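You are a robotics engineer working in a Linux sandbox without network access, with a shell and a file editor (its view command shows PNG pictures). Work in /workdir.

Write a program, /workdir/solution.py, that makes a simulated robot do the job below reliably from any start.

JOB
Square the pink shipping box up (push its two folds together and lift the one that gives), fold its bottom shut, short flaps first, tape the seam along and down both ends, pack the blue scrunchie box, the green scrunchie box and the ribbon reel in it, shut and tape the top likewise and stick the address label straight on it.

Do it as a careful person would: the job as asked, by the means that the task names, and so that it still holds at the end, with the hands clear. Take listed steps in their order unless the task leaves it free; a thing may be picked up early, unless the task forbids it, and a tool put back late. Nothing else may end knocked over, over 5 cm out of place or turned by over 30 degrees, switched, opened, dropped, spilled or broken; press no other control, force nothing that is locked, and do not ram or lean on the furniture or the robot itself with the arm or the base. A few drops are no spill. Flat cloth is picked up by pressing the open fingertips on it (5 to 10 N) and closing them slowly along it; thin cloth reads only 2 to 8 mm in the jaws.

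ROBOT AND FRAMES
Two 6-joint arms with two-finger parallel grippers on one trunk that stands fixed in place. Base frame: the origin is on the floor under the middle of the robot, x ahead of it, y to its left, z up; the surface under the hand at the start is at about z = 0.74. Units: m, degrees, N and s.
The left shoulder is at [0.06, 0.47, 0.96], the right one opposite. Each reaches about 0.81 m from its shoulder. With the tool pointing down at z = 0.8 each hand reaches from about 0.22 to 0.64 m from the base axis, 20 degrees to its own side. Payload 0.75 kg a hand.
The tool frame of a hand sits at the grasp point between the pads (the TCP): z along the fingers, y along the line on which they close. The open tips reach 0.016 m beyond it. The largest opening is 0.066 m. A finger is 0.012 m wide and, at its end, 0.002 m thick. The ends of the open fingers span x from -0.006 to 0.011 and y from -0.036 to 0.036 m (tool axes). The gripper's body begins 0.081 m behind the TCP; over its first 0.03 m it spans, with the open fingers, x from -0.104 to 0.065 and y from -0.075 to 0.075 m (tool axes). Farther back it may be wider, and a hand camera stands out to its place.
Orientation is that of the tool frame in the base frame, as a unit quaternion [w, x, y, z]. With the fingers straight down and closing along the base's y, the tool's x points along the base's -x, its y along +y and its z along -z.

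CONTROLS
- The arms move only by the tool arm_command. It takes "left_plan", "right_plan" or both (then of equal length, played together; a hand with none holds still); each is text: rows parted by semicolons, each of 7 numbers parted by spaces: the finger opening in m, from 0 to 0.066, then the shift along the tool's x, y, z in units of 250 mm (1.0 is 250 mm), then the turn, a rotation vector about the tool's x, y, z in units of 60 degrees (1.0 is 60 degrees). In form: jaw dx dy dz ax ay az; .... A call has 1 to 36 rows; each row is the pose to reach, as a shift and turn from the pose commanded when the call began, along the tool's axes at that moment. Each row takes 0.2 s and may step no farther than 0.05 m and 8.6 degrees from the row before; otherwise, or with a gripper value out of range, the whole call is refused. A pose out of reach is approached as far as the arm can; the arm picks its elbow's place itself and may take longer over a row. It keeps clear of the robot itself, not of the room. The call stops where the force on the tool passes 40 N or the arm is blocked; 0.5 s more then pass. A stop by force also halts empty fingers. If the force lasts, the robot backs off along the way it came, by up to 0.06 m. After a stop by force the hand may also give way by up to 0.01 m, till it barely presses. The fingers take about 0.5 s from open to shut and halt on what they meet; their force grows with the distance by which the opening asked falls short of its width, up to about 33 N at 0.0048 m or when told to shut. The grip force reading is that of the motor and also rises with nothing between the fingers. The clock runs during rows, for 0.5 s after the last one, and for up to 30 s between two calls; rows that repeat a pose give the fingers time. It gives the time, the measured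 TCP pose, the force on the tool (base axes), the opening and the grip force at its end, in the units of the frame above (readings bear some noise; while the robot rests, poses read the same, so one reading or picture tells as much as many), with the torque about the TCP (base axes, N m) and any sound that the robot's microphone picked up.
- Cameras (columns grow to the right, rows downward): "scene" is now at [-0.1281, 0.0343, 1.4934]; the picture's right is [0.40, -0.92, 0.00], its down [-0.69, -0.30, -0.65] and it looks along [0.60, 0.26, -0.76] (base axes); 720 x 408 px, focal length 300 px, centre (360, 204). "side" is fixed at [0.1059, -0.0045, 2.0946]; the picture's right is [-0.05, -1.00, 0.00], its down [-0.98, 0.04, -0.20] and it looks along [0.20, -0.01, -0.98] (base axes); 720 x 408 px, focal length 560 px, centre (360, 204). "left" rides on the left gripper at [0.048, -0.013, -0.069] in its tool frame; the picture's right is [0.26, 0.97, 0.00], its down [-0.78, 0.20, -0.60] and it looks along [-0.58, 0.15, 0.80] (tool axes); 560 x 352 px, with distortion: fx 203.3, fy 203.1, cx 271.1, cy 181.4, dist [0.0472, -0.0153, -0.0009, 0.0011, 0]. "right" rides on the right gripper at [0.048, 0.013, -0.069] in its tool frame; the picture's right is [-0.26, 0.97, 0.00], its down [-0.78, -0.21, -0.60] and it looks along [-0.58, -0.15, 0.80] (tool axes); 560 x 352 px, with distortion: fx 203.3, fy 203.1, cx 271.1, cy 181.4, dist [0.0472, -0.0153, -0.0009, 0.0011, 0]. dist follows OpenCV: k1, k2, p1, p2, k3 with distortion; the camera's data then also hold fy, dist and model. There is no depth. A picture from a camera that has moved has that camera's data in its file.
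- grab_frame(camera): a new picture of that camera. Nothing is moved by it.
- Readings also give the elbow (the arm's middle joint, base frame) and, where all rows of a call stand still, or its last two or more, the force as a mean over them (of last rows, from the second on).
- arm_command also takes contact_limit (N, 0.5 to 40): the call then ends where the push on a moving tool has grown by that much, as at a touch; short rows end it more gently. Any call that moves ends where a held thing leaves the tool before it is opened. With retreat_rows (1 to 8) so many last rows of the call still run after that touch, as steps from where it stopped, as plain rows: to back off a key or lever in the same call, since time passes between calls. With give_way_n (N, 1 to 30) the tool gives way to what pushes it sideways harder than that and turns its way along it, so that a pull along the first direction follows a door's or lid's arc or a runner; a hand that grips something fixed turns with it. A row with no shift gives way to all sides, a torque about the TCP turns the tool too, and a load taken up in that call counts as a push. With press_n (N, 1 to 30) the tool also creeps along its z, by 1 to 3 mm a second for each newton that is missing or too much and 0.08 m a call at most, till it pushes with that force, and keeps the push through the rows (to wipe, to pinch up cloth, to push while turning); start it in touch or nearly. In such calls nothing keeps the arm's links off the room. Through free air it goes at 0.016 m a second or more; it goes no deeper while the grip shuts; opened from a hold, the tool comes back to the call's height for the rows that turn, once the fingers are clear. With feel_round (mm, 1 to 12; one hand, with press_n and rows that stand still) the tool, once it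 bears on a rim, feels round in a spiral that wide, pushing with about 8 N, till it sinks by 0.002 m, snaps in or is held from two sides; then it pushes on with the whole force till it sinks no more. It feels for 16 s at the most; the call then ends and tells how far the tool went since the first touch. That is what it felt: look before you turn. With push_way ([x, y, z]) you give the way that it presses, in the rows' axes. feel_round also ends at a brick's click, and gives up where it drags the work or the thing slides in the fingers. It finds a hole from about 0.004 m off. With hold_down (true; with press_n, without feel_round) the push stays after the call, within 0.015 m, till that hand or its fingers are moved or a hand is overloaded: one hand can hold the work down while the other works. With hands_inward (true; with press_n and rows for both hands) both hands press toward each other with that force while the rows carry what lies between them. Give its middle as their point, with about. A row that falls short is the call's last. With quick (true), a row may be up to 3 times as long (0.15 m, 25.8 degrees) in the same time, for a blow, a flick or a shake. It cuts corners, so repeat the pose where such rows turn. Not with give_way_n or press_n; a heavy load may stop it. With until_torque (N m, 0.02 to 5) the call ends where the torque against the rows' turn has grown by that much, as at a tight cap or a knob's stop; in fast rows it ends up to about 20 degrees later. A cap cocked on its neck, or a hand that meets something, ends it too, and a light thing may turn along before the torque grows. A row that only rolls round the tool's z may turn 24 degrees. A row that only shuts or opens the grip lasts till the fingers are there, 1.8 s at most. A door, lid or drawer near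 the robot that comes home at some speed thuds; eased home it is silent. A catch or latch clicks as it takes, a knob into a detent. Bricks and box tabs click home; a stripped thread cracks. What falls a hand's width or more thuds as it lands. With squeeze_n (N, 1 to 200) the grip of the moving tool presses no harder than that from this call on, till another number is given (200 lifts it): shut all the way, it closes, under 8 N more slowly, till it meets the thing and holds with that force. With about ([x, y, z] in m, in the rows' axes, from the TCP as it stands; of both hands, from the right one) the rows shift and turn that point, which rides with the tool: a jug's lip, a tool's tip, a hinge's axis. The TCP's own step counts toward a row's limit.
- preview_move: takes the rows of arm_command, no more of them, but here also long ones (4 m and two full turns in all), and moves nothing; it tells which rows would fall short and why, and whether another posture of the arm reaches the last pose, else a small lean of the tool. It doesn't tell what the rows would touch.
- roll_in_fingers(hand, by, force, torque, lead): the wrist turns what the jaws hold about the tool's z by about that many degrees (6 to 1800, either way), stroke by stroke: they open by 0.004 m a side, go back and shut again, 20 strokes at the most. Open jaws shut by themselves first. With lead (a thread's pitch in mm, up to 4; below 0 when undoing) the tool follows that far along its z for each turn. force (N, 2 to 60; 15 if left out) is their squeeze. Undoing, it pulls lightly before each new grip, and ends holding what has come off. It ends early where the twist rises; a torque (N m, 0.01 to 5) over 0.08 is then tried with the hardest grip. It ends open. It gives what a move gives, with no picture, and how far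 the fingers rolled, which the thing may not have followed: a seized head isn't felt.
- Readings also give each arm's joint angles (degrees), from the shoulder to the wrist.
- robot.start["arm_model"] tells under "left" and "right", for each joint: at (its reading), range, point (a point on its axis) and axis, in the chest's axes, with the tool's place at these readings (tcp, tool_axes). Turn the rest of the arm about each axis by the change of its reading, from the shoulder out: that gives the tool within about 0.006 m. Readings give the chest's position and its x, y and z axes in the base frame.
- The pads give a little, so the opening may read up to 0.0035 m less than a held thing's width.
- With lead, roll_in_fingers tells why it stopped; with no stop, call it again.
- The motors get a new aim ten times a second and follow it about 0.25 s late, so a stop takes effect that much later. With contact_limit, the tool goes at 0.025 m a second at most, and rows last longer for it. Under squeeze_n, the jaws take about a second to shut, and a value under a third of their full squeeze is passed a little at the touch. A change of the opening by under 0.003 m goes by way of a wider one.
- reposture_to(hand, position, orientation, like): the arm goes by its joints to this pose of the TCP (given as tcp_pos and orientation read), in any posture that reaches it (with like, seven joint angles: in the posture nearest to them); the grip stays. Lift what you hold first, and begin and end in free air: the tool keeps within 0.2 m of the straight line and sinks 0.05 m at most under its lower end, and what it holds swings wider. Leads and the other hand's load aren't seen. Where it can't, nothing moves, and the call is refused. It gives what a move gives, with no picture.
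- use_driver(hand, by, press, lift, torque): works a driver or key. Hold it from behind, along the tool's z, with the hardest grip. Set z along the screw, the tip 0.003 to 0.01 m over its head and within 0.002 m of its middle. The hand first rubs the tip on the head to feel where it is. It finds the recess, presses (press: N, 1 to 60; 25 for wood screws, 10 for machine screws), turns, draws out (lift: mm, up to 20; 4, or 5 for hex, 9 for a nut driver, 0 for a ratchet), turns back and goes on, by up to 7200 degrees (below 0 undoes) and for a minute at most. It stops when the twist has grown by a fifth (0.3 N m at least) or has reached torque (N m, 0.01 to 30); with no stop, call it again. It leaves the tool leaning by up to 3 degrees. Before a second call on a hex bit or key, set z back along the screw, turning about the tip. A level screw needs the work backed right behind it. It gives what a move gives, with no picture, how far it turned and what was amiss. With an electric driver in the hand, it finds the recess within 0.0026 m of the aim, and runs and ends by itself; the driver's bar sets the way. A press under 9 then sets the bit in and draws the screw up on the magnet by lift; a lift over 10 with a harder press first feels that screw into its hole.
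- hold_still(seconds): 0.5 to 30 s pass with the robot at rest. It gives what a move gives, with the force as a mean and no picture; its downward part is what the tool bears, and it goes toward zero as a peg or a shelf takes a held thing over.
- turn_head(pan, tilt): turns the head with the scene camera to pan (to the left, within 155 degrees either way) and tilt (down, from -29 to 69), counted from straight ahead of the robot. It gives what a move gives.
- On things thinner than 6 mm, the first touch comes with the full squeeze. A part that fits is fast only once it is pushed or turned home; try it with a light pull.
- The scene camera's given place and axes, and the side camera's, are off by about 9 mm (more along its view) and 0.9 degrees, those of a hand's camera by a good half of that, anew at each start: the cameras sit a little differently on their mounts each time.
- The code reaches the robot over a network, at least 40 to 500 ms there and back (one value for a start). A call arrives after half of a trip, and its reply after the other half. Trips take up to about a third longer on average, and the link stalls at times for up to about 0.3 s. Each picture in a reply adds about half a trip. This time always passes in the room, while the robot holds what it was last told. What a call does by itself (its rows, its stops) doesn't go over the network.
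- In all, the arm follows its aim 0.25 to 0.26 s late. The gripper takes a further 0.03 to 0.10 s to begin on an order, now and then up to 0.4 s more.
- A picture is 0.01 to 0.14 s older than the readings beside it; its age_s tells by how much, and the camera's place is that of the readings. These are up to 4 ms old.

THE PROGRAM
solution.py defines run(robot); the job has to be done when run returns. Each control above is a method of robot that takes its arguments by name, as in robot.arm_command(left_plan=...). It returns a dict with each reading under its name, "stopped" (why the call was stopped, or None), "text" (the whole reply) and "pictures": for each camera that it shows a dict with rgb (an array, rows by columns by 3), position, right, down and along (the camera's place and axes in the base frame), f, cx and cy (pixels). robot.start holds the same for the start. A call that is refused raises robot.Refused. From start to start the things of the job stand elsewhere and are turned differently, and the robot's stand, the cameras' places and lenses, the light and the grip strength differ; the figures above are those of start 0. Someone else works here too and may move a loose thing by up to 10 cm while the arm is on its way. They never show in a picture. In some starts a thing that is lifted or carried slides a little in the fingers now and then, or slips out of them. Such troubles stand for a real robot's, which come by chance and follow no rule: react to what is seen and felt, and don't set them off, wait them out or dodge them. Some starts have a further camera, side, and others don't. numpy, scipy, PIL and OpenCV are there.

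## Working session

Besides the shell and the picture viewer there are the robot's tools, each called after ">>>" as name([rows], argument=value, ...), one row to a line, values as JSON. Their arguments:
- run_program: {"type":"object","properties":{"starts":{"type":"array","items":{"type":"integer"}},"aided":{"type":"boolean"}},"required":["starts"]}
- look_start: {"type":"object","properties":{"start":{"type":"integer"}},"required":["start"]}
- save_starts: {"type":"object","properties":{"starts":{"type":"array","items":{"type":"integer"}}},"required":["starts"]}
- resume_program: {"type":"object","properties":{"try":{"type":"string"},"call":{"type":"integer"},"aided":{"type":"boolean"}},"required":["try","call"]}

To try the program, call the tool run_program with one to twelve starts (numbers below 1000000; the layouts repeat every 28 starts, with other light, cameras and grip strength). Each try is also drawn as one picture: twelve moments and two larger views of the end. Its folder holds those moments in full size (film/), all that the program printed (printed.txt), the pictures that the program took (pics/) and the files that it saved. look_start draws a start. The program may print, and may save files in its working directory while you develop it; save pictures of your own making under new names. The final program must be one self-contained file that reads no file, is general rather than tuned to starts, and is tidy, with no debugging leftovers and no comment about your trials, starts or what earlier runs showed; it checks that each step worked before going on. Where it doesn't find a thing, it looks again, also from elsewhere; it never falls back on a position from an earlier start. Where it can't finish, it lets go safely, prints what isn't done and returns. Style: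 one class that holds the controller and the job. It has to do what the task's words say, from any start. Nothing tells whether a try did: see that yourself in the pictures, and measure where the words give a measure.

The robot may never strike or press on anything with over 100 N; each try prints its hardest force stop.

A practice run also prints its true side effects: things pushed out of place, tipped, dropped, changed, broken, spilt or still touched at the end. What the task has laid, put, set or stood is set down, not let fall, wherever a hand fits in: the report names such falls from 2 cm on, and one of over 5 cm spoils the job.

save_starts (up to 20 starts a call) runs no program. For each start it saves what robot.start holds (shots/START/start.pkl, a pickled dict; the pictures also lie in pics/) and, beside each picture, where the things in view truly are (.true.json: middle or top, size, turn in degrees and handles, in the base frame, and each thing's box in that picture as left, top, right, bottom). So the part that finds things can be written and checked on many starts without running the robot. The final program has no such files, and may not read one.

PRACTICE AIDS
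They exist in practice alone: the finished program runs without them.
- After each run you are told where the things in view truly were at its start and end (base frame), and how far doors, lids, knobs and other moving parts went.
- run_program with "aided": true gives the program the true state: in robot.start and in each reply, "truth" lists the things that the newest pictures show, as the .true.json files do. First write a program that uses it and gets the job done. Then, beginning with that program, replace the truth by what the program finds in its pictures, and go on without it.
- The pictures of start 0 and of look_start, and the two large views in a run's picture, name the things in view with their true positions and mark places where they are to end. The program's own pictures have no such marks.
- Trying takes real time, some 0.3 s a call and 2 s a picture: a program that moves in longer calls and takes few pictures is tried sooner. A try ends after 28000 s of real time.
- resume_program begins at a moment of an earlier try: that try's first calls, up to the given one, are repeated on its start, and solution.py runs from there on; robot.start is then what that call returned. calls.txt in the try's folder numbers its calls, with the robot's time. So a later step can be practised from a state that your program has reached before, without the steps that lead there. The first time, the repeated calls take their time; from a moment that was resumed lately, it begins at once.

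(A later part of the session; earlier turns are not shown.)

```bash
cd /workdir; ls; ls dev | head -100; wc -l dev/p*.py solution.py; cat dev/e44.py; cat dev/dbg.py | head -220
```

```text
dev
last.sh
lib_view.py
mk.sh
pics
runs
shots
show.sh
solution.py
start0
tmp
all.sh
base.py
calfit.py
calfit2.py
calfit3.py
dbg.py
dry.py
e1.py
e10.py
e11.py
e12.py
e13.py
e14.py
e15.py
e16.py
e17.py
e18.py
e19.py
e2.py
e20.py
e21.py
e22.py
e23.py
e24.py
e25.py
e26.py
e27.py
e28.py
e29.py
e3.py
e30.py
e31.py
e32.py
e33.py
e34.py
e35.py
e36.py
e4.py
e40.py
e41.py
e42.py
e43.py
e44.py
e45.py
e46.py
e47.py
e48.py
e49.py
e5.py
e50.py
e6.py
e7.py
e8.py
e9.py
ed.py
fl.py
geo.py
handview.py
lab.py
layouts.py
old_ctl.py
old_dbg.py
old_job.py
old_job2.py
p0_head.py
p1_see.py
p2_ctl.py
p3_look.py
p4_items.py
p5_open.py
p6_box.py
p7_tape.py
p8_pack.py
p9_job.py
t1.py
t2.py
t3.py
t4.py
tc.py
tp.py
v0.py
v1.py
v10.py
v11.py
v12.py
v13.py
v14.py
v15.py
v2.py
v20.py
v21.py
v3.py
v4.py
v5.py
v6.py
v7.py
v8.py
v9.py
   189 dev/p0_head.py
   380 dev/p1_see.py
   288 dev/p2_ctl.py
   152 dev/p3_look.py
   114 dev/p4_items.py
   172 dev/p5_open.py
   165 dev/p6_box.py
   139 dev/p7_tape.py
   165 dev/p8_pack.py
    31 dev/p9_job.py
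  1946 solution.py
  3741 total
def main(robot): begin(robot).do()


import pickle, time, os, builtins
_LOG=[]
def log(*a):
    if not _LOG: _LOG.append(open('log.txt','w'))
    builtins.print(*a,file=_LOG[0],flush=True)
def f3(v): return '['+' '.join('%.3f'%x for x in v)+']'
def f1(v): return '['+' '.join('%.1f'%x for x in v)+']'
def f0(v): return '['+' '.join('%.0f'%x for x in v)+']'
class Counted:
    def __init__(s,r,n=0): s._r=r; s.n=n; s.start=r.start; s.Refused=r.Refused; s.truth=r.start.get('truth'); s.known={}; s.take(s.truth,0)
    def take(s,truth,t):
        for x in truth or []:
            k=x['name']
            if k=='scrunchie box':
                near=[n for n in s.known if n.startswith(k)]; 
                if len(near)<2 and all(np.linalg.norm(vec(*s.known[n]['centre'])-x['centre'])>0.02 for n in near): k+=str(len(near))
                else: k=min(near,key=lambda n:np.linalg.norm(vec(*s.known[n]['centre'])-x['centre']))
            s.known[k]=x|{'t':t}
    def __getattr__(s,k):
        f=getattr(s._r,k)
        def g(**kw):
            s.n+=1
            try: o=f(**kw); s.reply=o
            except s.Refused as ex: log('#%d REFUSED'%s.n,k,str(ex)[:200]); raise
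            if 'truth' in o: s.truth=o['truth']; s.take(s.truth,o.get('t'))
            return o
        return g
class Dev(Packer):
    verbose=False
    def send(s,rows,options):
        ok=Packer.send(s,rows,options); s.trace(rows[0],ok)
        with open('forces.pkl','ab') as f:
            for h in rows[0]: pickle.dump(dict(n=s.robot.n,h=h,ok=ok,sent=s.sent[h],q=s.read_joints(h),aim=s.joints[h],off=s.offset[h],way=s.way[h],F=s.last[h+'_wrist_force'],T=s.last[h+'_torque'],w=s.width(h),carried=s.carried[h]),f)
        return ok
    def trace(s,hs,ok=True):
        r=s.last
        extra=[l for l in r['text'].split('\n') if l and not l.startswith(('t:','left_','right_','chest','head','left joints','right joints','truth','stops so far'))]
        for h in hs if s.verbose or not ok else ():
            p,R=s.aim(h); p2,R2=s.here(h)
            log('#%d t%.0f'%(s.robot.n,r['t']),h[0],f3(p),'e',f1((p2-p)*1e3),f1(turn_of(R2@R.T)),'F',f0(r[h+'_wrist_force']),'w%.1f'%(1e3*r[h+'_gripper_width']),'q',f0(s.read_joints(h)))
        if extra and not (len(extra)==1 and 'heard: rip' in extra[0] and 'thud' not in extra[0]): log('   #%d >>'%s.robot.n,' | '.join(extra)[:200])
    def look(s,camera):
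        v=Packer.look(s,camera)
        pickle.dump(dict(name=camera,pic=s.robot.reply['pictures'][camera],joints=v.joints,error=s.error[camera].copy(),grey=v.grey,truth=s.robot.truth,known=s.robot.known,t=s.last['t'],things=dict(s.things),box=s.box,tools={h:s.here(h) for h in HANDS}),open('view_%03d_%s.pkl'%(s.robot.n,camera),'wb'))
        return v
    def snap(s,*cams):
        for c in cams: r=s.robot.grab_frame(camera=c)
    def T(s,name):
        l=[t for t in s.robot.truth or [] if t['name']==name]; return l[0] if l else None
    def info(s,tag='',cam=None):
        if cam: s.snap(cam)
        o=[]
        for t in s.robot.truth or []:
            n=t['name']
            if n=='pink shipping box': o.append('BOX %s yaw %s tilt %s'%(f3(t['centre']),t['yaw'],t['tilt']))
            elif n.startswith('pink') and 'now' in t: o.append('%s=%g'%(n.split()[3][0].upper()+n.split()[4][0],t['now']+0.0)) if abs(t['now'])>0.15 and n[-9:] not in('back wall','ight wall') else None
        log('   #%d'%s.robot.n,tag,' '.join(sorted(o,key=lambda x:(len(x)<12,x[1],x))))
    def note(s,tag):
        s.info('%s t%.0f short %s %s'%(tag,s.last['t'],f0(s.short('left')*1e3),f0(s.short('right')*1e3)))
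    def save(s,name,text=''):
        while os.path.exists('ck_%s.pkl'%name) and not DRY: name+='x'
        log('==',name,'call',s.robot.n,text)
        pickle.dump((s.robot.n,{k:v for k,v in s.__dict__.items() if k not in('robot','last')}|{'_truth':s.robot.truth,'_known':s.robot.known}),open('ck_%s.pkl'%name,'wb'))
    def err(s,*names):
        K=s.robot.known; o=[]
        for n in names or s.things:
            p=s.things[n]
            c=[t for k,t in K.items() if k.startswith({'flat box':'pink shipping box','reel':'ribbon reel','gun':'red tape gun','label':'address label'}.get(n,'scrunchie box')) and (n!='flat box' or k=='pink shipping box')]
            if not c: continue
            t=min(c,key=lambda t:np.linalg.norm(vec(*t['centre'][:2])-p[:2])); q=vec(*t['centre'][:2])+(0.075*heading(t['yaw'])[:2] if n=='flat box' else 0)
            o.append('%s %s %.1f'%(n,f0(1e3*(p[:2]-q)),0 if n=='reel' else wrap(p[2]-t['yaw'],90)))
        log('   ERR',' | '.join(o))
    def remove(s,name,*a):
        log('remove',name,f3(s.things[name]),a[0],a[1][1:],f3(a[2]),'t%.0f'%s.last['t']); Packer.remove(s,name,*a)
    def confirm(s,name,view):
        ok=Packer.confirm(s,name,view); ok or log('confirm',name,ok); return ok
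    def see_box(s,shape,guess,spread,cameras=('scene',)):
        V=[]; lk=s.look; s.look=lambda c:V.append(lk(c)) or V[-1]
        try: x=Packer.see_box(s,shape,guess,spread,cameras)
        finally: del s.look
        _,sd,ag=fit([(v,pink,shape) for v in V],x,spread,(2,))
        s.info('box %s %s ag %s'%(f3(x[:2]),f1(x[2:]),f0(ag*100))); return x
    def tbox(s):
        b=s.T('pink shipping box')
        if not b: return None
        return vec(*b['centre'])+(-1 if s.upright else 1)*0.0765*heading(b['yaw']+90),heading(b['yaw']),heading(b['yaw']+90),b['yaw']
    def gun_note(s,slip,agree,placed):
        g=s.T('red tape gun'); c,e,n=s.frame(); F=np.array([e,n,UP])
        log('   gun slip %.1f'%slip[0],f0(1e3*slip[1:]),'ag',f0(100*agree),g and ('model-true %s fit-true %s tilt %s'%(*(f0(1e3*F@(placed(vec(0,0,.769),x)-g['centre'])) for x in(0*slip,slip)),g['tilt'])))
    def roll_note(s):
        c,e,n=s.frame(); F=np.array([e,n,UP]); at=lambda P:F@(P[0]+P[1]@s.contact['right']-c-0.003*UP); t=s.tbox()
        log('   #%d roll aim'%s.robot.n,f0(1e3*at(s.aim('right'))[::2]),'at',f0(1e3*at(s.here('right'))),'w%.1f'%(1e3*s.width('right')),'F',f0(F@s.last['right_wrist_force']),'L',f0(1e3*F@s.short('left')),'%.0f'%s.last['left_wrist_force'][2],t and 'box %s %.0f'%(f0(1e3*F[:2]@(t[0]-c)),t[3]),s.gun_off(F),' '.join(re.findall(r'heard:(.*)',s.last['text'])).replace('rip,','r').replace('rip','r'))
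    def gun_off(s,F):
        g=s.T('red tape gun'); p,R=s.here('right')
        return g and 'g'+f0(1e3*F@(vec(*g['centre'])-p-R@(s.contact['right']+s.gun_axes@(vec(0,0,.769)-ROLLER))))
    def tape_note(s,parts):
        n=s.frame()[2]; log('   tape',*('%s %s'%(k,''.join('%d'%min(9,10*v.share(amber,np.array([p+a*n for a in(-.005,0,.005)])).mean()) for p in l)) for k,(v,l) in parts.items()))
    def items_note(s):
        t=s.tbox()
        if t: log('   items',*('%s %s %.0f/%.0f'%(x['name'][:3],f0(1e3*np.array([t[1],t[2],UP])@(x['centre']-t[0]*(1,1,0))),wrap(x['yaw']-t[3]-90,180),x['tilt']) for x in s.robot.truth if x['name'] in('scrunchie box','ribbon reel') and np.linalg.norm(x['centre']-t[0])<0.12))
    def label_note(s,tag):
        t=s.T('address label'); u=s.T('label feeder'); b=s.tbox()
        log('   #%d'%s.robot.n,tag,'e',f0(1e3*s.short('left')),'w%.1f'%(1e3*s.width('left')),t and (t['centre'],wrap(t['yaw']+90,180),t['tilt'],t['foot_top_z']),u and (u['centre'][:2],u['yaw']),b and b[3])
    def persist(s,step,hands=HANDS,tries=4):
        def logged(k):
            try: return step(k)
            except Failed as ex:
                import traceback; log('FAILED #%d t%.0f'%(s.robot.n,s.last['t']),ex,' < '.join('%s:%d'%(f.name,f.lineno) for f in traceback.extract_tb(ex.__traceback__)[:0:-1][:3])); s.snap('scene')
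                if DRY: raise RuntimeError
                raise
        return Packer.persist(s,logged,hands,min(tries,TRIES))
    def do(s,a=0,b=99):
        if not a: s.last=s.robot.turn_head(pan=-5,tilt=52); s.park(*HANDS)
        for k,(name,step) in list(enumerate(s.steps()))[a:b]:
            s.persist(step); s.save('s%d'%(k+1),'%s t%.0f'%(name,s.last['t']))
            if not k: s.err()
TRIES=3
def begin(robot,ck=None):
    s=Dev(Counted(robot))
    if ck:
        n,d=pickle.load(open('/workdir/runs/%s/ck_%s.pkl'%ck,'rb')); s.robot.n=n; s.__dict__.update(d); s.flaps=vec(*s.flaps); s.robot.known=d['_known']|s.robot.known
    return s

DRY=bool(os.environ.get('DRY'))
if DRY:
    Dev.sees_flat=lambda s,h:True; Dev.see_box=lambda s,sh,g,*a:vec(*g); Dev.calibrate=lambda s,k:s.take_stock(); Dev.confirm=lambda s,n,v:True
    Dev.clasp=lambda s,h,a,b:s.grip(h,0) or True; Dev.carry=lambda s,h,n,t,w,**o:s.go(**{h:w},**o)
    _sv=Packer.survey; Dev.survey=lambda s,*n,**k:_sv(s,*n) if not s.things else None
    _k=[0]
    def _span(s): _k[0]+=1; return 0.3-0.006*_k[0] if 'flat box' in s.things else 0.217
    Dev.span=_span; _tm=Packer.tape_missing; Dev.tape_missing=lambda s:_tm(s) and []; _ib=Packer.in_box; Dev.in_box=lambda s,n:_ib(s,n) or True
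    Dev.see_label=lambda s,m,a,b:(m,s.box[2],0); Dev.see_held_gun=lambda s:None; _sh=Packer.short; Dev.short=lambda s,h:_sh(s,h)*(s.force[h] is FREE or not s.force[h].any())
    _sd=Packer.send
    def _send(s,rows,o):
        for h in rows[0]:
            worst=min((s.room(h,*forward(h,r[h][1]),r[h][3],('box','flat box','table')),i) for i,r in enumerate(rows))
            if worst[0]<0.002:
                import inspect; p,R=forward(h,rows[worst[1]][h][1]); W=s.walls; near=min(W,key=lambda k:1 if k in('box','flat box','table') else min(gap_to(w,p+hand_points(h,rows[worst[1]][h][3])@R.T).min() for w in W[k]))
                log('TIGHT',h,near,'%.0f'%(1e3*worst[0]),f3(p),[f.function for f in inspect.stack()[2:7] if f.function not in('go','move','travel','both','logged','persist')])
        return _sd(s,rows,o)
    Dev.send=_send

def run(robot):
    import traceback
    try: main(robot)
    except Exception as ex:
        if DRY: raise
        log('CRASH',repr(ex),' < '.join('%s:%d'%(f.name,f.lineno) for f in traceback.extract_tb(ex.__traceback__)[::-1]))
```

>>> run_program(starts=[1,3,4,5,6,7,8,10,13,14,15,16], aided=true)

```text
start 1: the program ran to its end; ended at 882 s after 366 calls; force stops 0; side effects: none; picture: runs/083_start1/film.png
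truly, at the start (base frame, m): pink shipping box middle [0.355, -0.207, 0.742], turned -100.0 degrees; scrunchie box middle [0.403, 0.029, 0.757], turned 100.0 degrees; pink shipping box inside top [0.314, -0.2, 0.818], turned -100.0 degrees; scrunchie box middle [0.278, 0.009, 0.757], turned 45.0 degrees; ribbon reel middle [0.313, 0.13, 0.753], turned -120.0 degrees; address label middle [0.516, 0.077, 0.816], turned -87.0 degrees; pink shipping box left wall middle [0.36, -0.177, 0.748], turned to 2.0 degrees (shut 90.0, open 0.0); pink shipping box left top flap middle [0.442, -0.192, 0.748], turned to 0.0 degrees (shut 90.0, open 0.0); pink shipping box front top flap middle [0.44, -0.222, 0.742], turned to 0.0 degrees (shut 90.0, open 0.0); pink shipping box left bottom flap middle [0.279, -0.163, 0.748], turned to 0.0 degrees (shut 90.0, open 0.0); pink shipping box front bottom flap middle [0.27, -0.192, 0.742], turned to 0.0 degrees (shut 90.0, open 0.0); pink shipping box back wall middle [0.329, -0.354, 0.751], turned to 178.0 degrees (shut 90.0, open 0.0); pink shipping box back top flap middle [0.414, -0.369, 0.751], turned to 0.0 degrees (shut 90.0, open 0.0); pink shipping box back bottom flap middle [0.244, -0.34, 0.751], turned to 0.0 degrees (shut 90.0, open 0.0); label feeder middle [0.569, 0.08, 0.777], turned -87.0 degrees; shipping box leaflet middle [0.688, -0.254, 0.873], turned -85.0 degrees
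truly, at the end (base frame, m): pink shipping box middle [0.404, -0.148, 0.79], turned -68.0 degrees; scrunchie box middle [0.367, -0.211, 0.764], turned -155.0 degrees; pink shipping box inside top [0.332, -0.177, 0.748], turned -68.0 degrees; scrunchie box middle [0.337, -0.148, 0.764], turned -157.0 degrees; ribbon reel middle [0.36, -0.169, 0.794], turned -12.0 degrees; address label middle [0.516, 0.077, 0.816], turned -87.0 degrees; pink shipping box back top flap middle [0.266, -0.205, 0.876], turned to 6.9 degrees (shut 90.0, open 0.0); pink shipping box right top flap middle [0.358, -0.241, 0.838], turned to 85.2 degrees (shut 90.0, open 0.0); pink shipping box right wall middle [0.373, -0.277, 0.79], turned to 89.2 degrees (shut 90.0, open 0.0); yellow rag middle [0.494, 0.508, 0.863], its own corners [[0.404, 0.58, 0.863], [0.422, 0.423, 0.863], [0.578, 0.438, 0.866], [0.561, 0.594, 0.863]], 100% lying open; pink shipping box front top flap middle [0.381, -0.157, 0.867], turned to 40.4 degrees (shut 90.0, open 0.0); pink shipping box back wall middle [0.262, -0.207, 0.79], turned to 90.8 degrees (shut 90.0, open 0.0); red tape gun middle [0.365, -0.552, 0.769], turned 13.0 degrees; pink shipping box left top flap middle [0.307, -0.114, 0.837], turned to 86.8 degrees (shut 90.0, open 0.0); pink shipping box right bottom flap middle [0.358, -0.241, 0.746], turned to 89.7 degrees (shut 90.0, open 0.0); pink shipping box back bottom flap middle [0.297, -0.193, 0.742], turned to 89.8 degrees (shut 90.0, open 0.0)
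truly, parts that move: pink shipping box left wall turns from 90 (shut) to 0 (open) degrees: 2 at the start, 2 to 135 on the way, 89.2 at the end; pink shipping box left top flap turns from 90 (shut) to 0 (open) degrees: 0 at the start, -0.7 to 130.5 on the way, 86.8 at the end; pink shipping box front top flap turns from 90 (shut) to 0 (open) degrees: 0 at the start, -0.2 to 71.1 on the way, 40.4 at the end; pink shipping box left bottom flap turns from 90 (shut) to 0 (open) degrees: 0 at the start, -0.5 to 129.4 on the way, 89.7 at the end; pink shipping box front bottom flap turns from 90 (shut) to 0 (open) degrees: 0 at the start, -1.1 to 90.3 on the way, 89.8 at the end; pink shipping box back wall turns from 90 (shut) to 0 (open) degrees: 178 at the start, 45 to 178 on the way, 90.8 at the end; pink shipping box back top flap turns from 90 (shut) to 0 (open) degrees: 0 at the start, -0.6 to 26.3 on the way, 6.9 at the end; pink shipping box back bottom flap turns from 90 (shut) to 0 (open) degrees: 0 at the start, -10.3 to 90.3 on the way, 89.8 at the end
Try 1: the blue box is no longer where it was.
Try 2: the blue box is no longer where it was.
Try 1: a long flap jams.
Try 2: the fingers missed a long flap.
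Try 3: a long flap jams.

start 3: the program ran to its end; ended at 812 s after 300 calls; force stops 0; side effects: none; picture: runs/083_start3/film.png
truly, at the start (base frame, m): pink shipping box middle [0.402, 0.024, 0.742], turned -85.0 degrees; scrunchie box middle [0.341, 0.204, 0.757], turned -80.0 degrees; pink shipping box inside top [0.36, 0.02, 0.818], turned -85.0 degrees; scrunchie box middle [0.426, 0.267, 0.757], turned -85.0 degrees; ribbon reel middle [0.524, 0.184, 0.753], turned -153.0 degrees; address label middle [0.596, 0.204, 0.816], turned -77.0 degrees; pink shipping box left bottom flap middle [0.317, 0.047, 0.748], turned to 0.0 degrees (shut 90.0, open 0.0); pink shipping box front bottom flap middle [0.316, 0.017, 0.742], turned to 0.0 degrees (shut 90.0, open 0.0); pink shipping box back bottom flap middle [0.328, -0.133, 0.751], turned to 0.0 degrees (shut 90.0, open 0.0); pink shipping box left wall middle [0.399, 0.054, 0.748], turned to 2.0 degrees (shut 90.0, open 0.0); pink shipping box back wall middle [0.414, -0.126, 0.751], turned to 178.0 degrees (shut 90.0, open 0.0); pink shipping box left top flap middle [0.481, 0.06, 0.748], turned to 0.0 degrees (shut 90.0, open 0.0); pink shipping box front top flap middle [0.488, 0.031, 0.742], turned to 0.0 degrees (shut 90.0, open 0.0); pink shipping box back top flap middle [0.5, -0.119, 0.751], turned to 0.0 degrees (shut 90.0, open 0.0); label feeder middle [0.647, 0.216, 0.777], turned -77.0 degrees; yellow rag middle [0.543, 0.608, 0.863], its own corners [[0.454, 0.68, 0.863], [0.472, 0.523, 0.863], [0.628, 0.538, 0.866], [0.611, 0.694, 0.863]], 100% lying open
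truly, at the end (base frame, m): pink shipping box middle [0.431, -0.148, 0.79], turned -66.0 degrees; scrunchie box middle [0.395, -0.213, 0.764], turned 24.0 degrees; scrunchie box middle [0.36, -0.148, 0.764], turned -156.0 degrees; ribbon reel middle [0.391, -0.169, 0.794], turned -129.0 degrees; address label middle [0.334, -0.194, 0.84], turned -157.0 degrees; pink shipping box right top flap middle [0.388, -0.245, 0.834], turned to 90.0 degrees (shut 90.0, open 0.0); pink shipping box back top flap middle [0.328, -0.2, 0.838], turned to 90.3 degrees (shut 90.0, open 0.0); pink shipping box right wall middle [0.405, -0.279, 0.79], turned to 87.5 degrees (shut 90.0, open 0.0); pink shipping box back wall middle [0.293, -0.215, 0.79], turned to 92.5 degrees (shut 90.0, open 0.0); pink shipping box front top flap middle [0.396, -0.163, 0.838], turned to 90.2 degrees (shut 90.0, open 0.0); red tape gun middle [0.45, -0.414, 0.769], turned 14.0 degrees; pink shipping box left top flap middle [0.336, -0.118, 0.834], turned to 90.0 degrees (shut 90.0, open 0.0); pink shipping box back bottom flap middle [0.328, -0.2, 0.742], turned to 90.0 degrees (shut 90.0, open 0.0); yellow rag middle [0.543, 0.608, 0.863], its own corners [[0.454, 0.68, 0.863], [0.472, 0.523, 0.863], [0.628, 0.538, 0.866], [0.611, 0.694, 0.863]], 100% lying open; small gear middle [0.367, -0.672, 0.762], turned -90.0 degrees; pink shipping box front bottom flap middle [0.396, -0.163, 0.742], turned to 90.0 degrees (shut 90.0, open 0.0)
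truly, parts that move: pink shipping box left bottom flap turns from 90 (shut) to 0 (open) degrees: 0 at the start, -0.2 to 139.2 on the way, 89.7 at the end; pink shipping box front bottom flap turns from 90 (shut) to 0 (open) degrees: 0 at the start, -0.4 to 90.3 on the way, 90 at the end; pink shipping box back bottom flap turns from 90 (shut) to 0 (open) degrees: 0 at the start, -11.3 to 90.3 on the way, 90 at the end; pink shipping box left wall turns from 90 (shut) to 0 (open) degrees: 2 at the start, 2 to 135 on the way, 87.5 at the end; pink shipping box back wall turns from 90 (shut) to 0 (open) degrees: 178 at the start, 45 to 178 on the way, 92.5 at the end; pink shipping box left top flap turns from 90 (shut) to 0 (open) degrees: 0 at the start, -0.7 to 130.8 on the way, 90 at the end; pink shipping box front top flap turns from 90 (shut) to 0 (open) degrees: 0 at the start, 0 to 90.3 on the way, 90.2 at the end; pink shipping box back top flap turns from 90 (shut) to 0 (open) degrees: 0 at the start, -2.4 to 90.3 on the way, 90.3 at the end

start 4: the program ran to its end; ended at 1247 s after 450 calls; force stops 0; side effects: none; picture: runs/083_start4/film.png
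truly, at the start (base frame, m): pink shipping box middle [0.353, -0.172, 0.742], turned -67.0 degrees; scrunchie box middle [0.274, 0.073, 0.757], turned -84.0 degrees; pink shipping box inside top [0.315, -0.188, 0.818], turned -67.0 degrees; scrunchie box middle [0.41, 0.104, 0.757], turned -25.0 degrees; ribbon reel middle [0.443, 0.205, 0.753], turned 32.0 degrees; address label middle [0.558, 0.116, 0.816], turned -87.0 degrees; pink shipping box left top flap middle [0.418, -0.112, 0.748], turned to 0.0 degrees (shut 90.0, open 0.0); pink shipping box left wall middle [0.342, -0.144, 0.748], turned to 2.0 degrees (shut 90.0, open 0.0); pink shipping box left bottom flap middle [0.266, -0.176, 0.748], turned to 0.0 degrees (shut 90.0, open 0.0); pink shipping box front bottom flap middle [0.274, -0.205, 0.742], turned to 0.0 degrees (shut 90.0, open 0.0); pink shipping box front top flap middle [0.433, -0.138, 0.742], turned to 0.0 degrees (shut 90.0, open 0.0); label feeder middle [0.611, 0.119, 0.777], turned -87.0 degrees; pink shipping box back wall middle [0.412, -0.31, 0.751], turned to 178.0 degrees (shut 90.0, open 0.0); pink shipping box back bottom flap middle [0.332, -0.343, 0.751], turned to 0.0 degrees (shut 90.0, open 0.0); pink shipping box back top flap middle [0.491, -0.276, 0.751], turned to 0.0 degrees (shut 90.0, open 0.0)
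truly, at the end (base frame, m): pink shipping box middle [0.418, -0.142, 0.79], turned -65.0 degrees; scrunchie box middle [0.38, -0.209, 0.764], turned 25.0 degrees; pink shipping box inside top [0.349, -0.174, 0.748], turned -65.0 degrees; scrunchie box middle [0.346, -0.138, 0.764], turned 25.0 degrees; address label middle [0.558, 0.116, 0.816], turned -87.0 degrees; pink shipping box right top flap middle [0.378, -0.238, 0.834], turned to 90.0 degrees (shut 90.0, open 0.0); pink shipping box back top flap middle [0.315, -0.193, 0.838], turned to 90.0 degrees (shut 90.0, open 0.0); pink shipping box right wall middle [0.394, -0.272, 0.79], turned to 89.0 degrees (shut 90.0, open 0.0); pink shipping box back wall middle [0.28, -0.209, 0.79], turned to 91.0 degrees (shut 90.0, open 0.0); pink shipping box front top flap middle [0.384, -0.158, 0.838], turned to 90.3 degrees (shut 90.0, open 0.0); pink shipping box left top flap middle [0.321, -0.113, 0.834], turned to 90.0 degrees (shut 90.0, open 0.0); yellow rag middle [0.544, 0.558, 0.863], its own corners [[0.454, 0.63, 0.863], [0.472, 0.473, 0.863], [0.628, 0.488, 0.866], [0.611, 0.644, 0.863]], 100% lying open; red tape gun middle [0.485, -0.487, 0.769], turned 18.0 degrees; pink shipping box back bottom flap middle [0.315, -0.193, 0.742], turned to 90.0 degrees (shut 90.0, open 0.0); pink shipping box front bottom flap middle [0.384, -0.158, 0.742], turned to 90.0 degrees (shut 90.0, open 0.0); pink shipping box left wall middle [0.304, -0.078, 0.79], turned to 89.0 degrees (shut 90.0, open 0.0)
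truly, parts that move: pink shipping box left top flap turns from 90 (shut) to 0 (open) degrees: 0 at the start, -0.4 to 128.5 on the way, 90 at the end; pink shipping box left wall turns from 90 (shut) to 0 (open) degrees: 2 at the start, 2 to 135 on the way, 89 at the end; pink shipping box left bottom flap turns from 90 (shut) to 0 (open) degrees: 0 at the start, -0.3 to 132.7 on the way, 89.7 at the end; pink shipping box front bottom flap turns from 90 (shut) to 0 (open) degrees: 0 at the start, -0.5 to 90.3 on the way, 90 at the end; pink shipping box front top flap turns from 90 (shut) to 0 (open) degrees: 0 at the start, -0.4 to 90.3 on the way, 90.3 at the end; pink shipping box back wall turns from 90 (shut) to 0 (open) degrees: 178 at the start, 45 to 178 on the way, 91 at the end; pink shipping box back bottom flap turns from 90 (shut) to 0 (open) degrees: 0 at the start, -9.9 to 90.3 on the way, 90 at the end; pink shipping box back top flap turns from 90 (shut) to 0 (open) degrees: 0 at the start, -2.2 to 90.3 on the way, 90 at the end
Try 1: no tape is seen on the left end.
Try 2: no tape is seen on the left end.
Try 1: no tape is seen on the left end.
Try 2: no tape is seen on the left end.
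Try 3: no tape is seen on the left end.

start 5: the program ran to its end; ended at 835 s after 358 calls; force stops 0; side effects: none; picture: runs/083_start5/film.png
truly, at the start (base frame, m): pink shipping box middle [0.412, -0.174, 0.742], turned -72.0 degrees; scrunchie box middle [0.404, 0.184, 0.757], turned 80.0 degrees; pink shipping box inside top [0.372, -0.187, 0.818], turned -72.0 degrees; scrunchie box middle [0.483, 0.021, 0.757], turned -16.0 degrees; ribbon reel middle [0.491, 0.134, 0.753], turned 165.0 degrees; address label middle [0.586, 0.101, 0.816], turned -91.0 degrees; pink shipping box left wall middle [0.403, -0.145, 0.748], turned to 2.0 degrees (shut 90.0, open 0.0); pink shipping box left bottom flap middle [0.324, -0.17, 0.748], turned to 0.0 degrees (shut 90.0, open 0.0); pink shipping box front bottom flap middle [0.33, -0.2, 0.742], turned to 0.0 degrees (shut 90.0, open 0.0); pink shipping box left top flap middle [0.481, -0.12, 0.748], turned to 0.0 degrees (shut 90.0, open 0.0); pink shipping box front top flap middle [0.494, -0.147, 0.742], turned to 0.0 degrees (shut 90.0, open 0.0); pink shipping box back wall middle [0.458, -0.316, 0.751], turned to 178.0 degrees (shut 90.0, open 0.0); pink shipping box back bottom flap middle [0.376, -0.343, 0.751], turned to 0.0 degrees (shut 90.0, open 0.0); pink shipping box back top flap middle [0.54, -0.29, 0.751], turned to 0.0 degrees (shut 90.0, open 0.0); red tape gun middle [0.507, -0.498, 0.769], turned 4.0 degrees; label feeder middle [0.639, 0.1, 0.777], turned -91.0 degrees
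truly, at the end (base frame, m): pink shipping box middle [0.421, -0.132, 0.79], turned -71.0 degrees; scrunchie box middle [0.381, -0.189, 0.764], turned -159.0 degrees; pink shipping box inside top [0.349, -0.157, 0.748], turned -71.0 degrees; scrunchie box middle [0.36, -0.121, 0.764], turned 20.0 degrees; ribbon reel middle [0.384, -0.148, 0.794], turned -145.0 degrees; address label middle [0.586, 0.101, 0.816], turned -91.0 degrees; pink shipping box back top flap middle [0.304, -0.173, 0.862], turned to 50.8 degrees (shut 90.0, open 0.0); pink shipping box right top flap middle [0.372, -0.222, 0.836], turned to 87.2 degrees (shut 90.0, open 0.0); pink shipping box right wall middle [0.384, -0.258, 0.79], turned to 90.0 degrees (shut 90.0, open 0.0); pink shipping box back wall middle [0.276, -0.183, 0.79], turned to 90.0 degrees (shut 90.0, open 0.0); pink shipping box front top flap middle [0.393, -0.142, 0.861], turned to 52.6 degrees (shut 90.0, open 0.0); pink shipping box right bottom flap middle [0.372, -0.222, 0.745], turned to 89.7 degrees (shut 90.0, open 0.0); pink shipping box left top flap middle [0.326, -0.092, 0.836], turned to 87.1 degrees (shut 90.0, open 0.0); pink shipping box back bottom flap middle [0.312, -0.17, 0.742], turned to 90.0 degrees (shut 90.0, open 0.0); yellow rag middle [0.594, 0.558, 0.863], its own corners [[0.504, 0.63, 0.863], [0.522, 0.473, 0.863], [0.678, 0.488, 0.866], [0.661, 0.644, 0.863]], 100% lying open; pink shipping box front bottom flap middle [0.385, -0.144, 0.742], turned to 90.0 degrees (shut 90.0, open 0.0)
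truly, parts that move: pink shipping box left wall turns from 90 (shut) to 0 (open) degrees: 2 at the start, 2 to 135 on the way, 90 at the end; pink shipping box left bottom flap turns from 90 (shut) to 0 (open) degrees: 0 at the start, -0.2 to 135.1 on the way, 89.7 at the end; pink shipping box front bottom flap turns from 90 (shut) to 0 (open) degrees: 0 at the start, -0.4 to 90.3 on the way, 90 at the end; pink shipping box left top flap turns from 90 (shut) to 0 (open) degrees: 0 at the start, -0.6 to 127.4 on the way, 87.1 at the end; pink shipping box front top flap turns from 90 (shut) to 0 (open) degrees: 0 at the start, -0.3 to 90.3 on the way, 52.6 at the end; pink shipping box back wall turns from 90 (shut) to 0 (open) degrees: 178 at the start, 45 to 178 on the way, 90 at the end; pink shipping box back bottom flap turns from 90 (shut) to 0 (open) degrees: 0 at the start, -9.9 to 90.3 on the way, 90 at the end; pink shipping box back top flap turns from 90 (shut) to 0 (open) degrees: 0 at the start, -1 to 86.6 on the way, 50.8 at the end
Try 1: no tape is seen on the right end.
Try 1: the tape gun is no longer where it was.
Try 2: the tape gun is no longer where it was.
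Try 3: the tape gun is no longer where it was.
Try 1: the tape gun is no longer where it was.
Try 1: the tape gun is no longer where it was.
Try 2: the tape gun is no longer where it was.
Try 3: the tape gun is no longer where it was.
Try 2: the tape gun is no longer where it was.
Try 1: the tape gun is no longer where it was.
Try 2: the tape gun is no longer where it was.
Try 3: the tape gun is no longer where it was.
Try 3: the tape gun is no longer where it was.

start 6: the program ran to its end; ended at 736 s after 263 calls; force stops 0; side effects: none; picture: runs/083_start6/film.png
truly, at the start (base frame, m): pink shipping box middle [0.346, -0.219, 0.742], turned -104.0 degrees; scrunchie box middle [0.394, 0.119, 0.757], turned -20.0 degrees; pink shipping box inside top [0.305, -0.209, 0.818], turned -104.0 degrees; scrunchie box middle [0.325, 0.001, 0.757], turned 60.0 degrees; ribbon reel middle [0.431, -0.018, 0.753], turned 142.0 degrees; address label middle [0.53, 0.082, 0.816], turned -90.0 degrees; pink shipping box left wall middle [0.353, -0.19, 0.748], turned to 2.0 degrees (shut 90.0, open 0.0); pink shipping box left top flap middle [0.433, -0.209, 0.748], turned to 0.0 degrees (shut 90.0, open 0.0); pink shipping box front top flap middle [0.43, -0.239, 0.742], turned to 0.0 degrees (shut 90.0, open 0.0); pink shipping box left bottom flap middle [0.273, -0.17, 0.748], turned to 0.0 degrees (shut 90.0, open 0.0); pink shipping box front bottom flap middle [0.262, -0.199, 0.742], turned to 0.0 degrees (shut 90.0, open 0.0); pink shipping box back wall middle [0.311, -0.365, 0.751], turned to 178.0 degrees (shut 90.0, open 0.0); pink shipping box back top flap middle [0.395, -0.385, 0.751], turned to 0.0 degrees (shut 90.0, open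 0.0); pink shipping box back bottom flap middle [0.227, -0.344, 0.751], turned to 0.0 degrees (shut 90.0, open 0.0); shipping box leaflet middle [0.634, -0.228, 0.873], turned -88.0 degrees; label feeder middle [0.583, 0.082, 0.777], turned -90.0 degrees
truly, at the end (base frame, m): pink shipping box middle [0.282, -0.199, 0.864], turned -66.0 degrees; scrunchie box middle [0.394, 0.119, 0.757], turned -20.0 degrees; pink shipping box inside top [0.352, -0.168, 0.906], turned -66.0 degrees; scrunchie box middle [0.28, 0.18, 0.757], turned 90.0 degrees; ribbon reel middle [0.257, 0.083, 0.753], turned -9.0 degrees; address label middle [0.53, 0.082, 0.816], turned -90.0 degrees; pink shipping box right bottom flap middle [0.379, -0.23, 0.908], turned to 90.0 degrees (shut 90.0, open 0.0); pink shipping box front bottom flap middle [0.317, -0.183, 0.912], turned to 90.1 degrees (shut 90.0, open 0.0); pink shipping box right wall middle [0.395, -0.265, 0.864], turned to 90.2 degrees (shut 90.0, open 0.0); pink shipping box back bottom flap middle [0.387, -0.152, 0.912], turned to 90.3 degrees (shut 90.0, open 0.0); yellow rag middle [0.494, 0.508, 0.863], its own corners [[0.404, 0.58, 0.863], [0.422, 0.423, 0.863], [0.578, 0.438, 0.866], [0.561, 0.594, 0.863]], 100% lying open; pink shipping box right top flap middle [0.395, -0.265, 0.782], turned to 0.1 degrees (shut 90.0, open 0.0); pink shipping box left bottom flap middle [0.325, -0.104, 0.908], turned to 90.0 degrees (shut 90.0, open 0.0); pink shipping box front top flap middle [0.282, -0.198, 0.778], turned to 0.5 degrees (shut 90.0, open 0.0); pink shipping box back wall middle [0.423, -0.136, 0.864], turned to 89.8 degrees (shut 90.0, open 0.0); red tape gun middle [0.456, -0.553, 0.769], turned 12.0 degrees
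truly, parts that move: pink shipping box left wall turns from 90 (shut) to 0 (open) degrees: 2 at the start, 2 to 135 on the way, 90.2 at the end; pink shipping box left top flap turns from 90 (shut) to 0 (open) degrees: 0 at the start, -0.5 to 0 on the way, -0.4 at the end; pink shipping box front top flap turns from 90 (shut) to 0 (open) degrees: 0 at the start, 0 to 1.4 on the way, 0.5 at the end; pink shipping box left bottom flap turns from 90 (shut) to 0 (open) degrees: 0 at the start, -0.5 to 132.8 on the way, 90 at the end; pink shipping box front bottom flap turns from 90 (shut) to 0 (open) degrees: 0 at the start, -0.7 to 90.3 on the way, 90.1 at the end; pink shipping box back wall turns from 90 (shut) to 0 (open) degrees: 178 at the start, 45 to 178 on the way, 89.8 at the end; pink shipping box back top flap turns from 90 (shut) to 0 (open) degrees: 0 at the start, -1.1 to 2.5 on the way, 1.6 at the end; pink shipping box back bottom flap turns from 90 (shut) to 0 (open) degrees: 0 at the start, -11.6 to 90.3 on the way, 90.3 at the end
Try 1: no tape is seen on the right end.
Try 2: no tape is seen on the right end.
Try 3: no tape is seen on the right end.

start 7: the program ran to its end; ended at 608 s after 262 calls; force stops 0; side effects: none; picture: runs/083_start7/film.png
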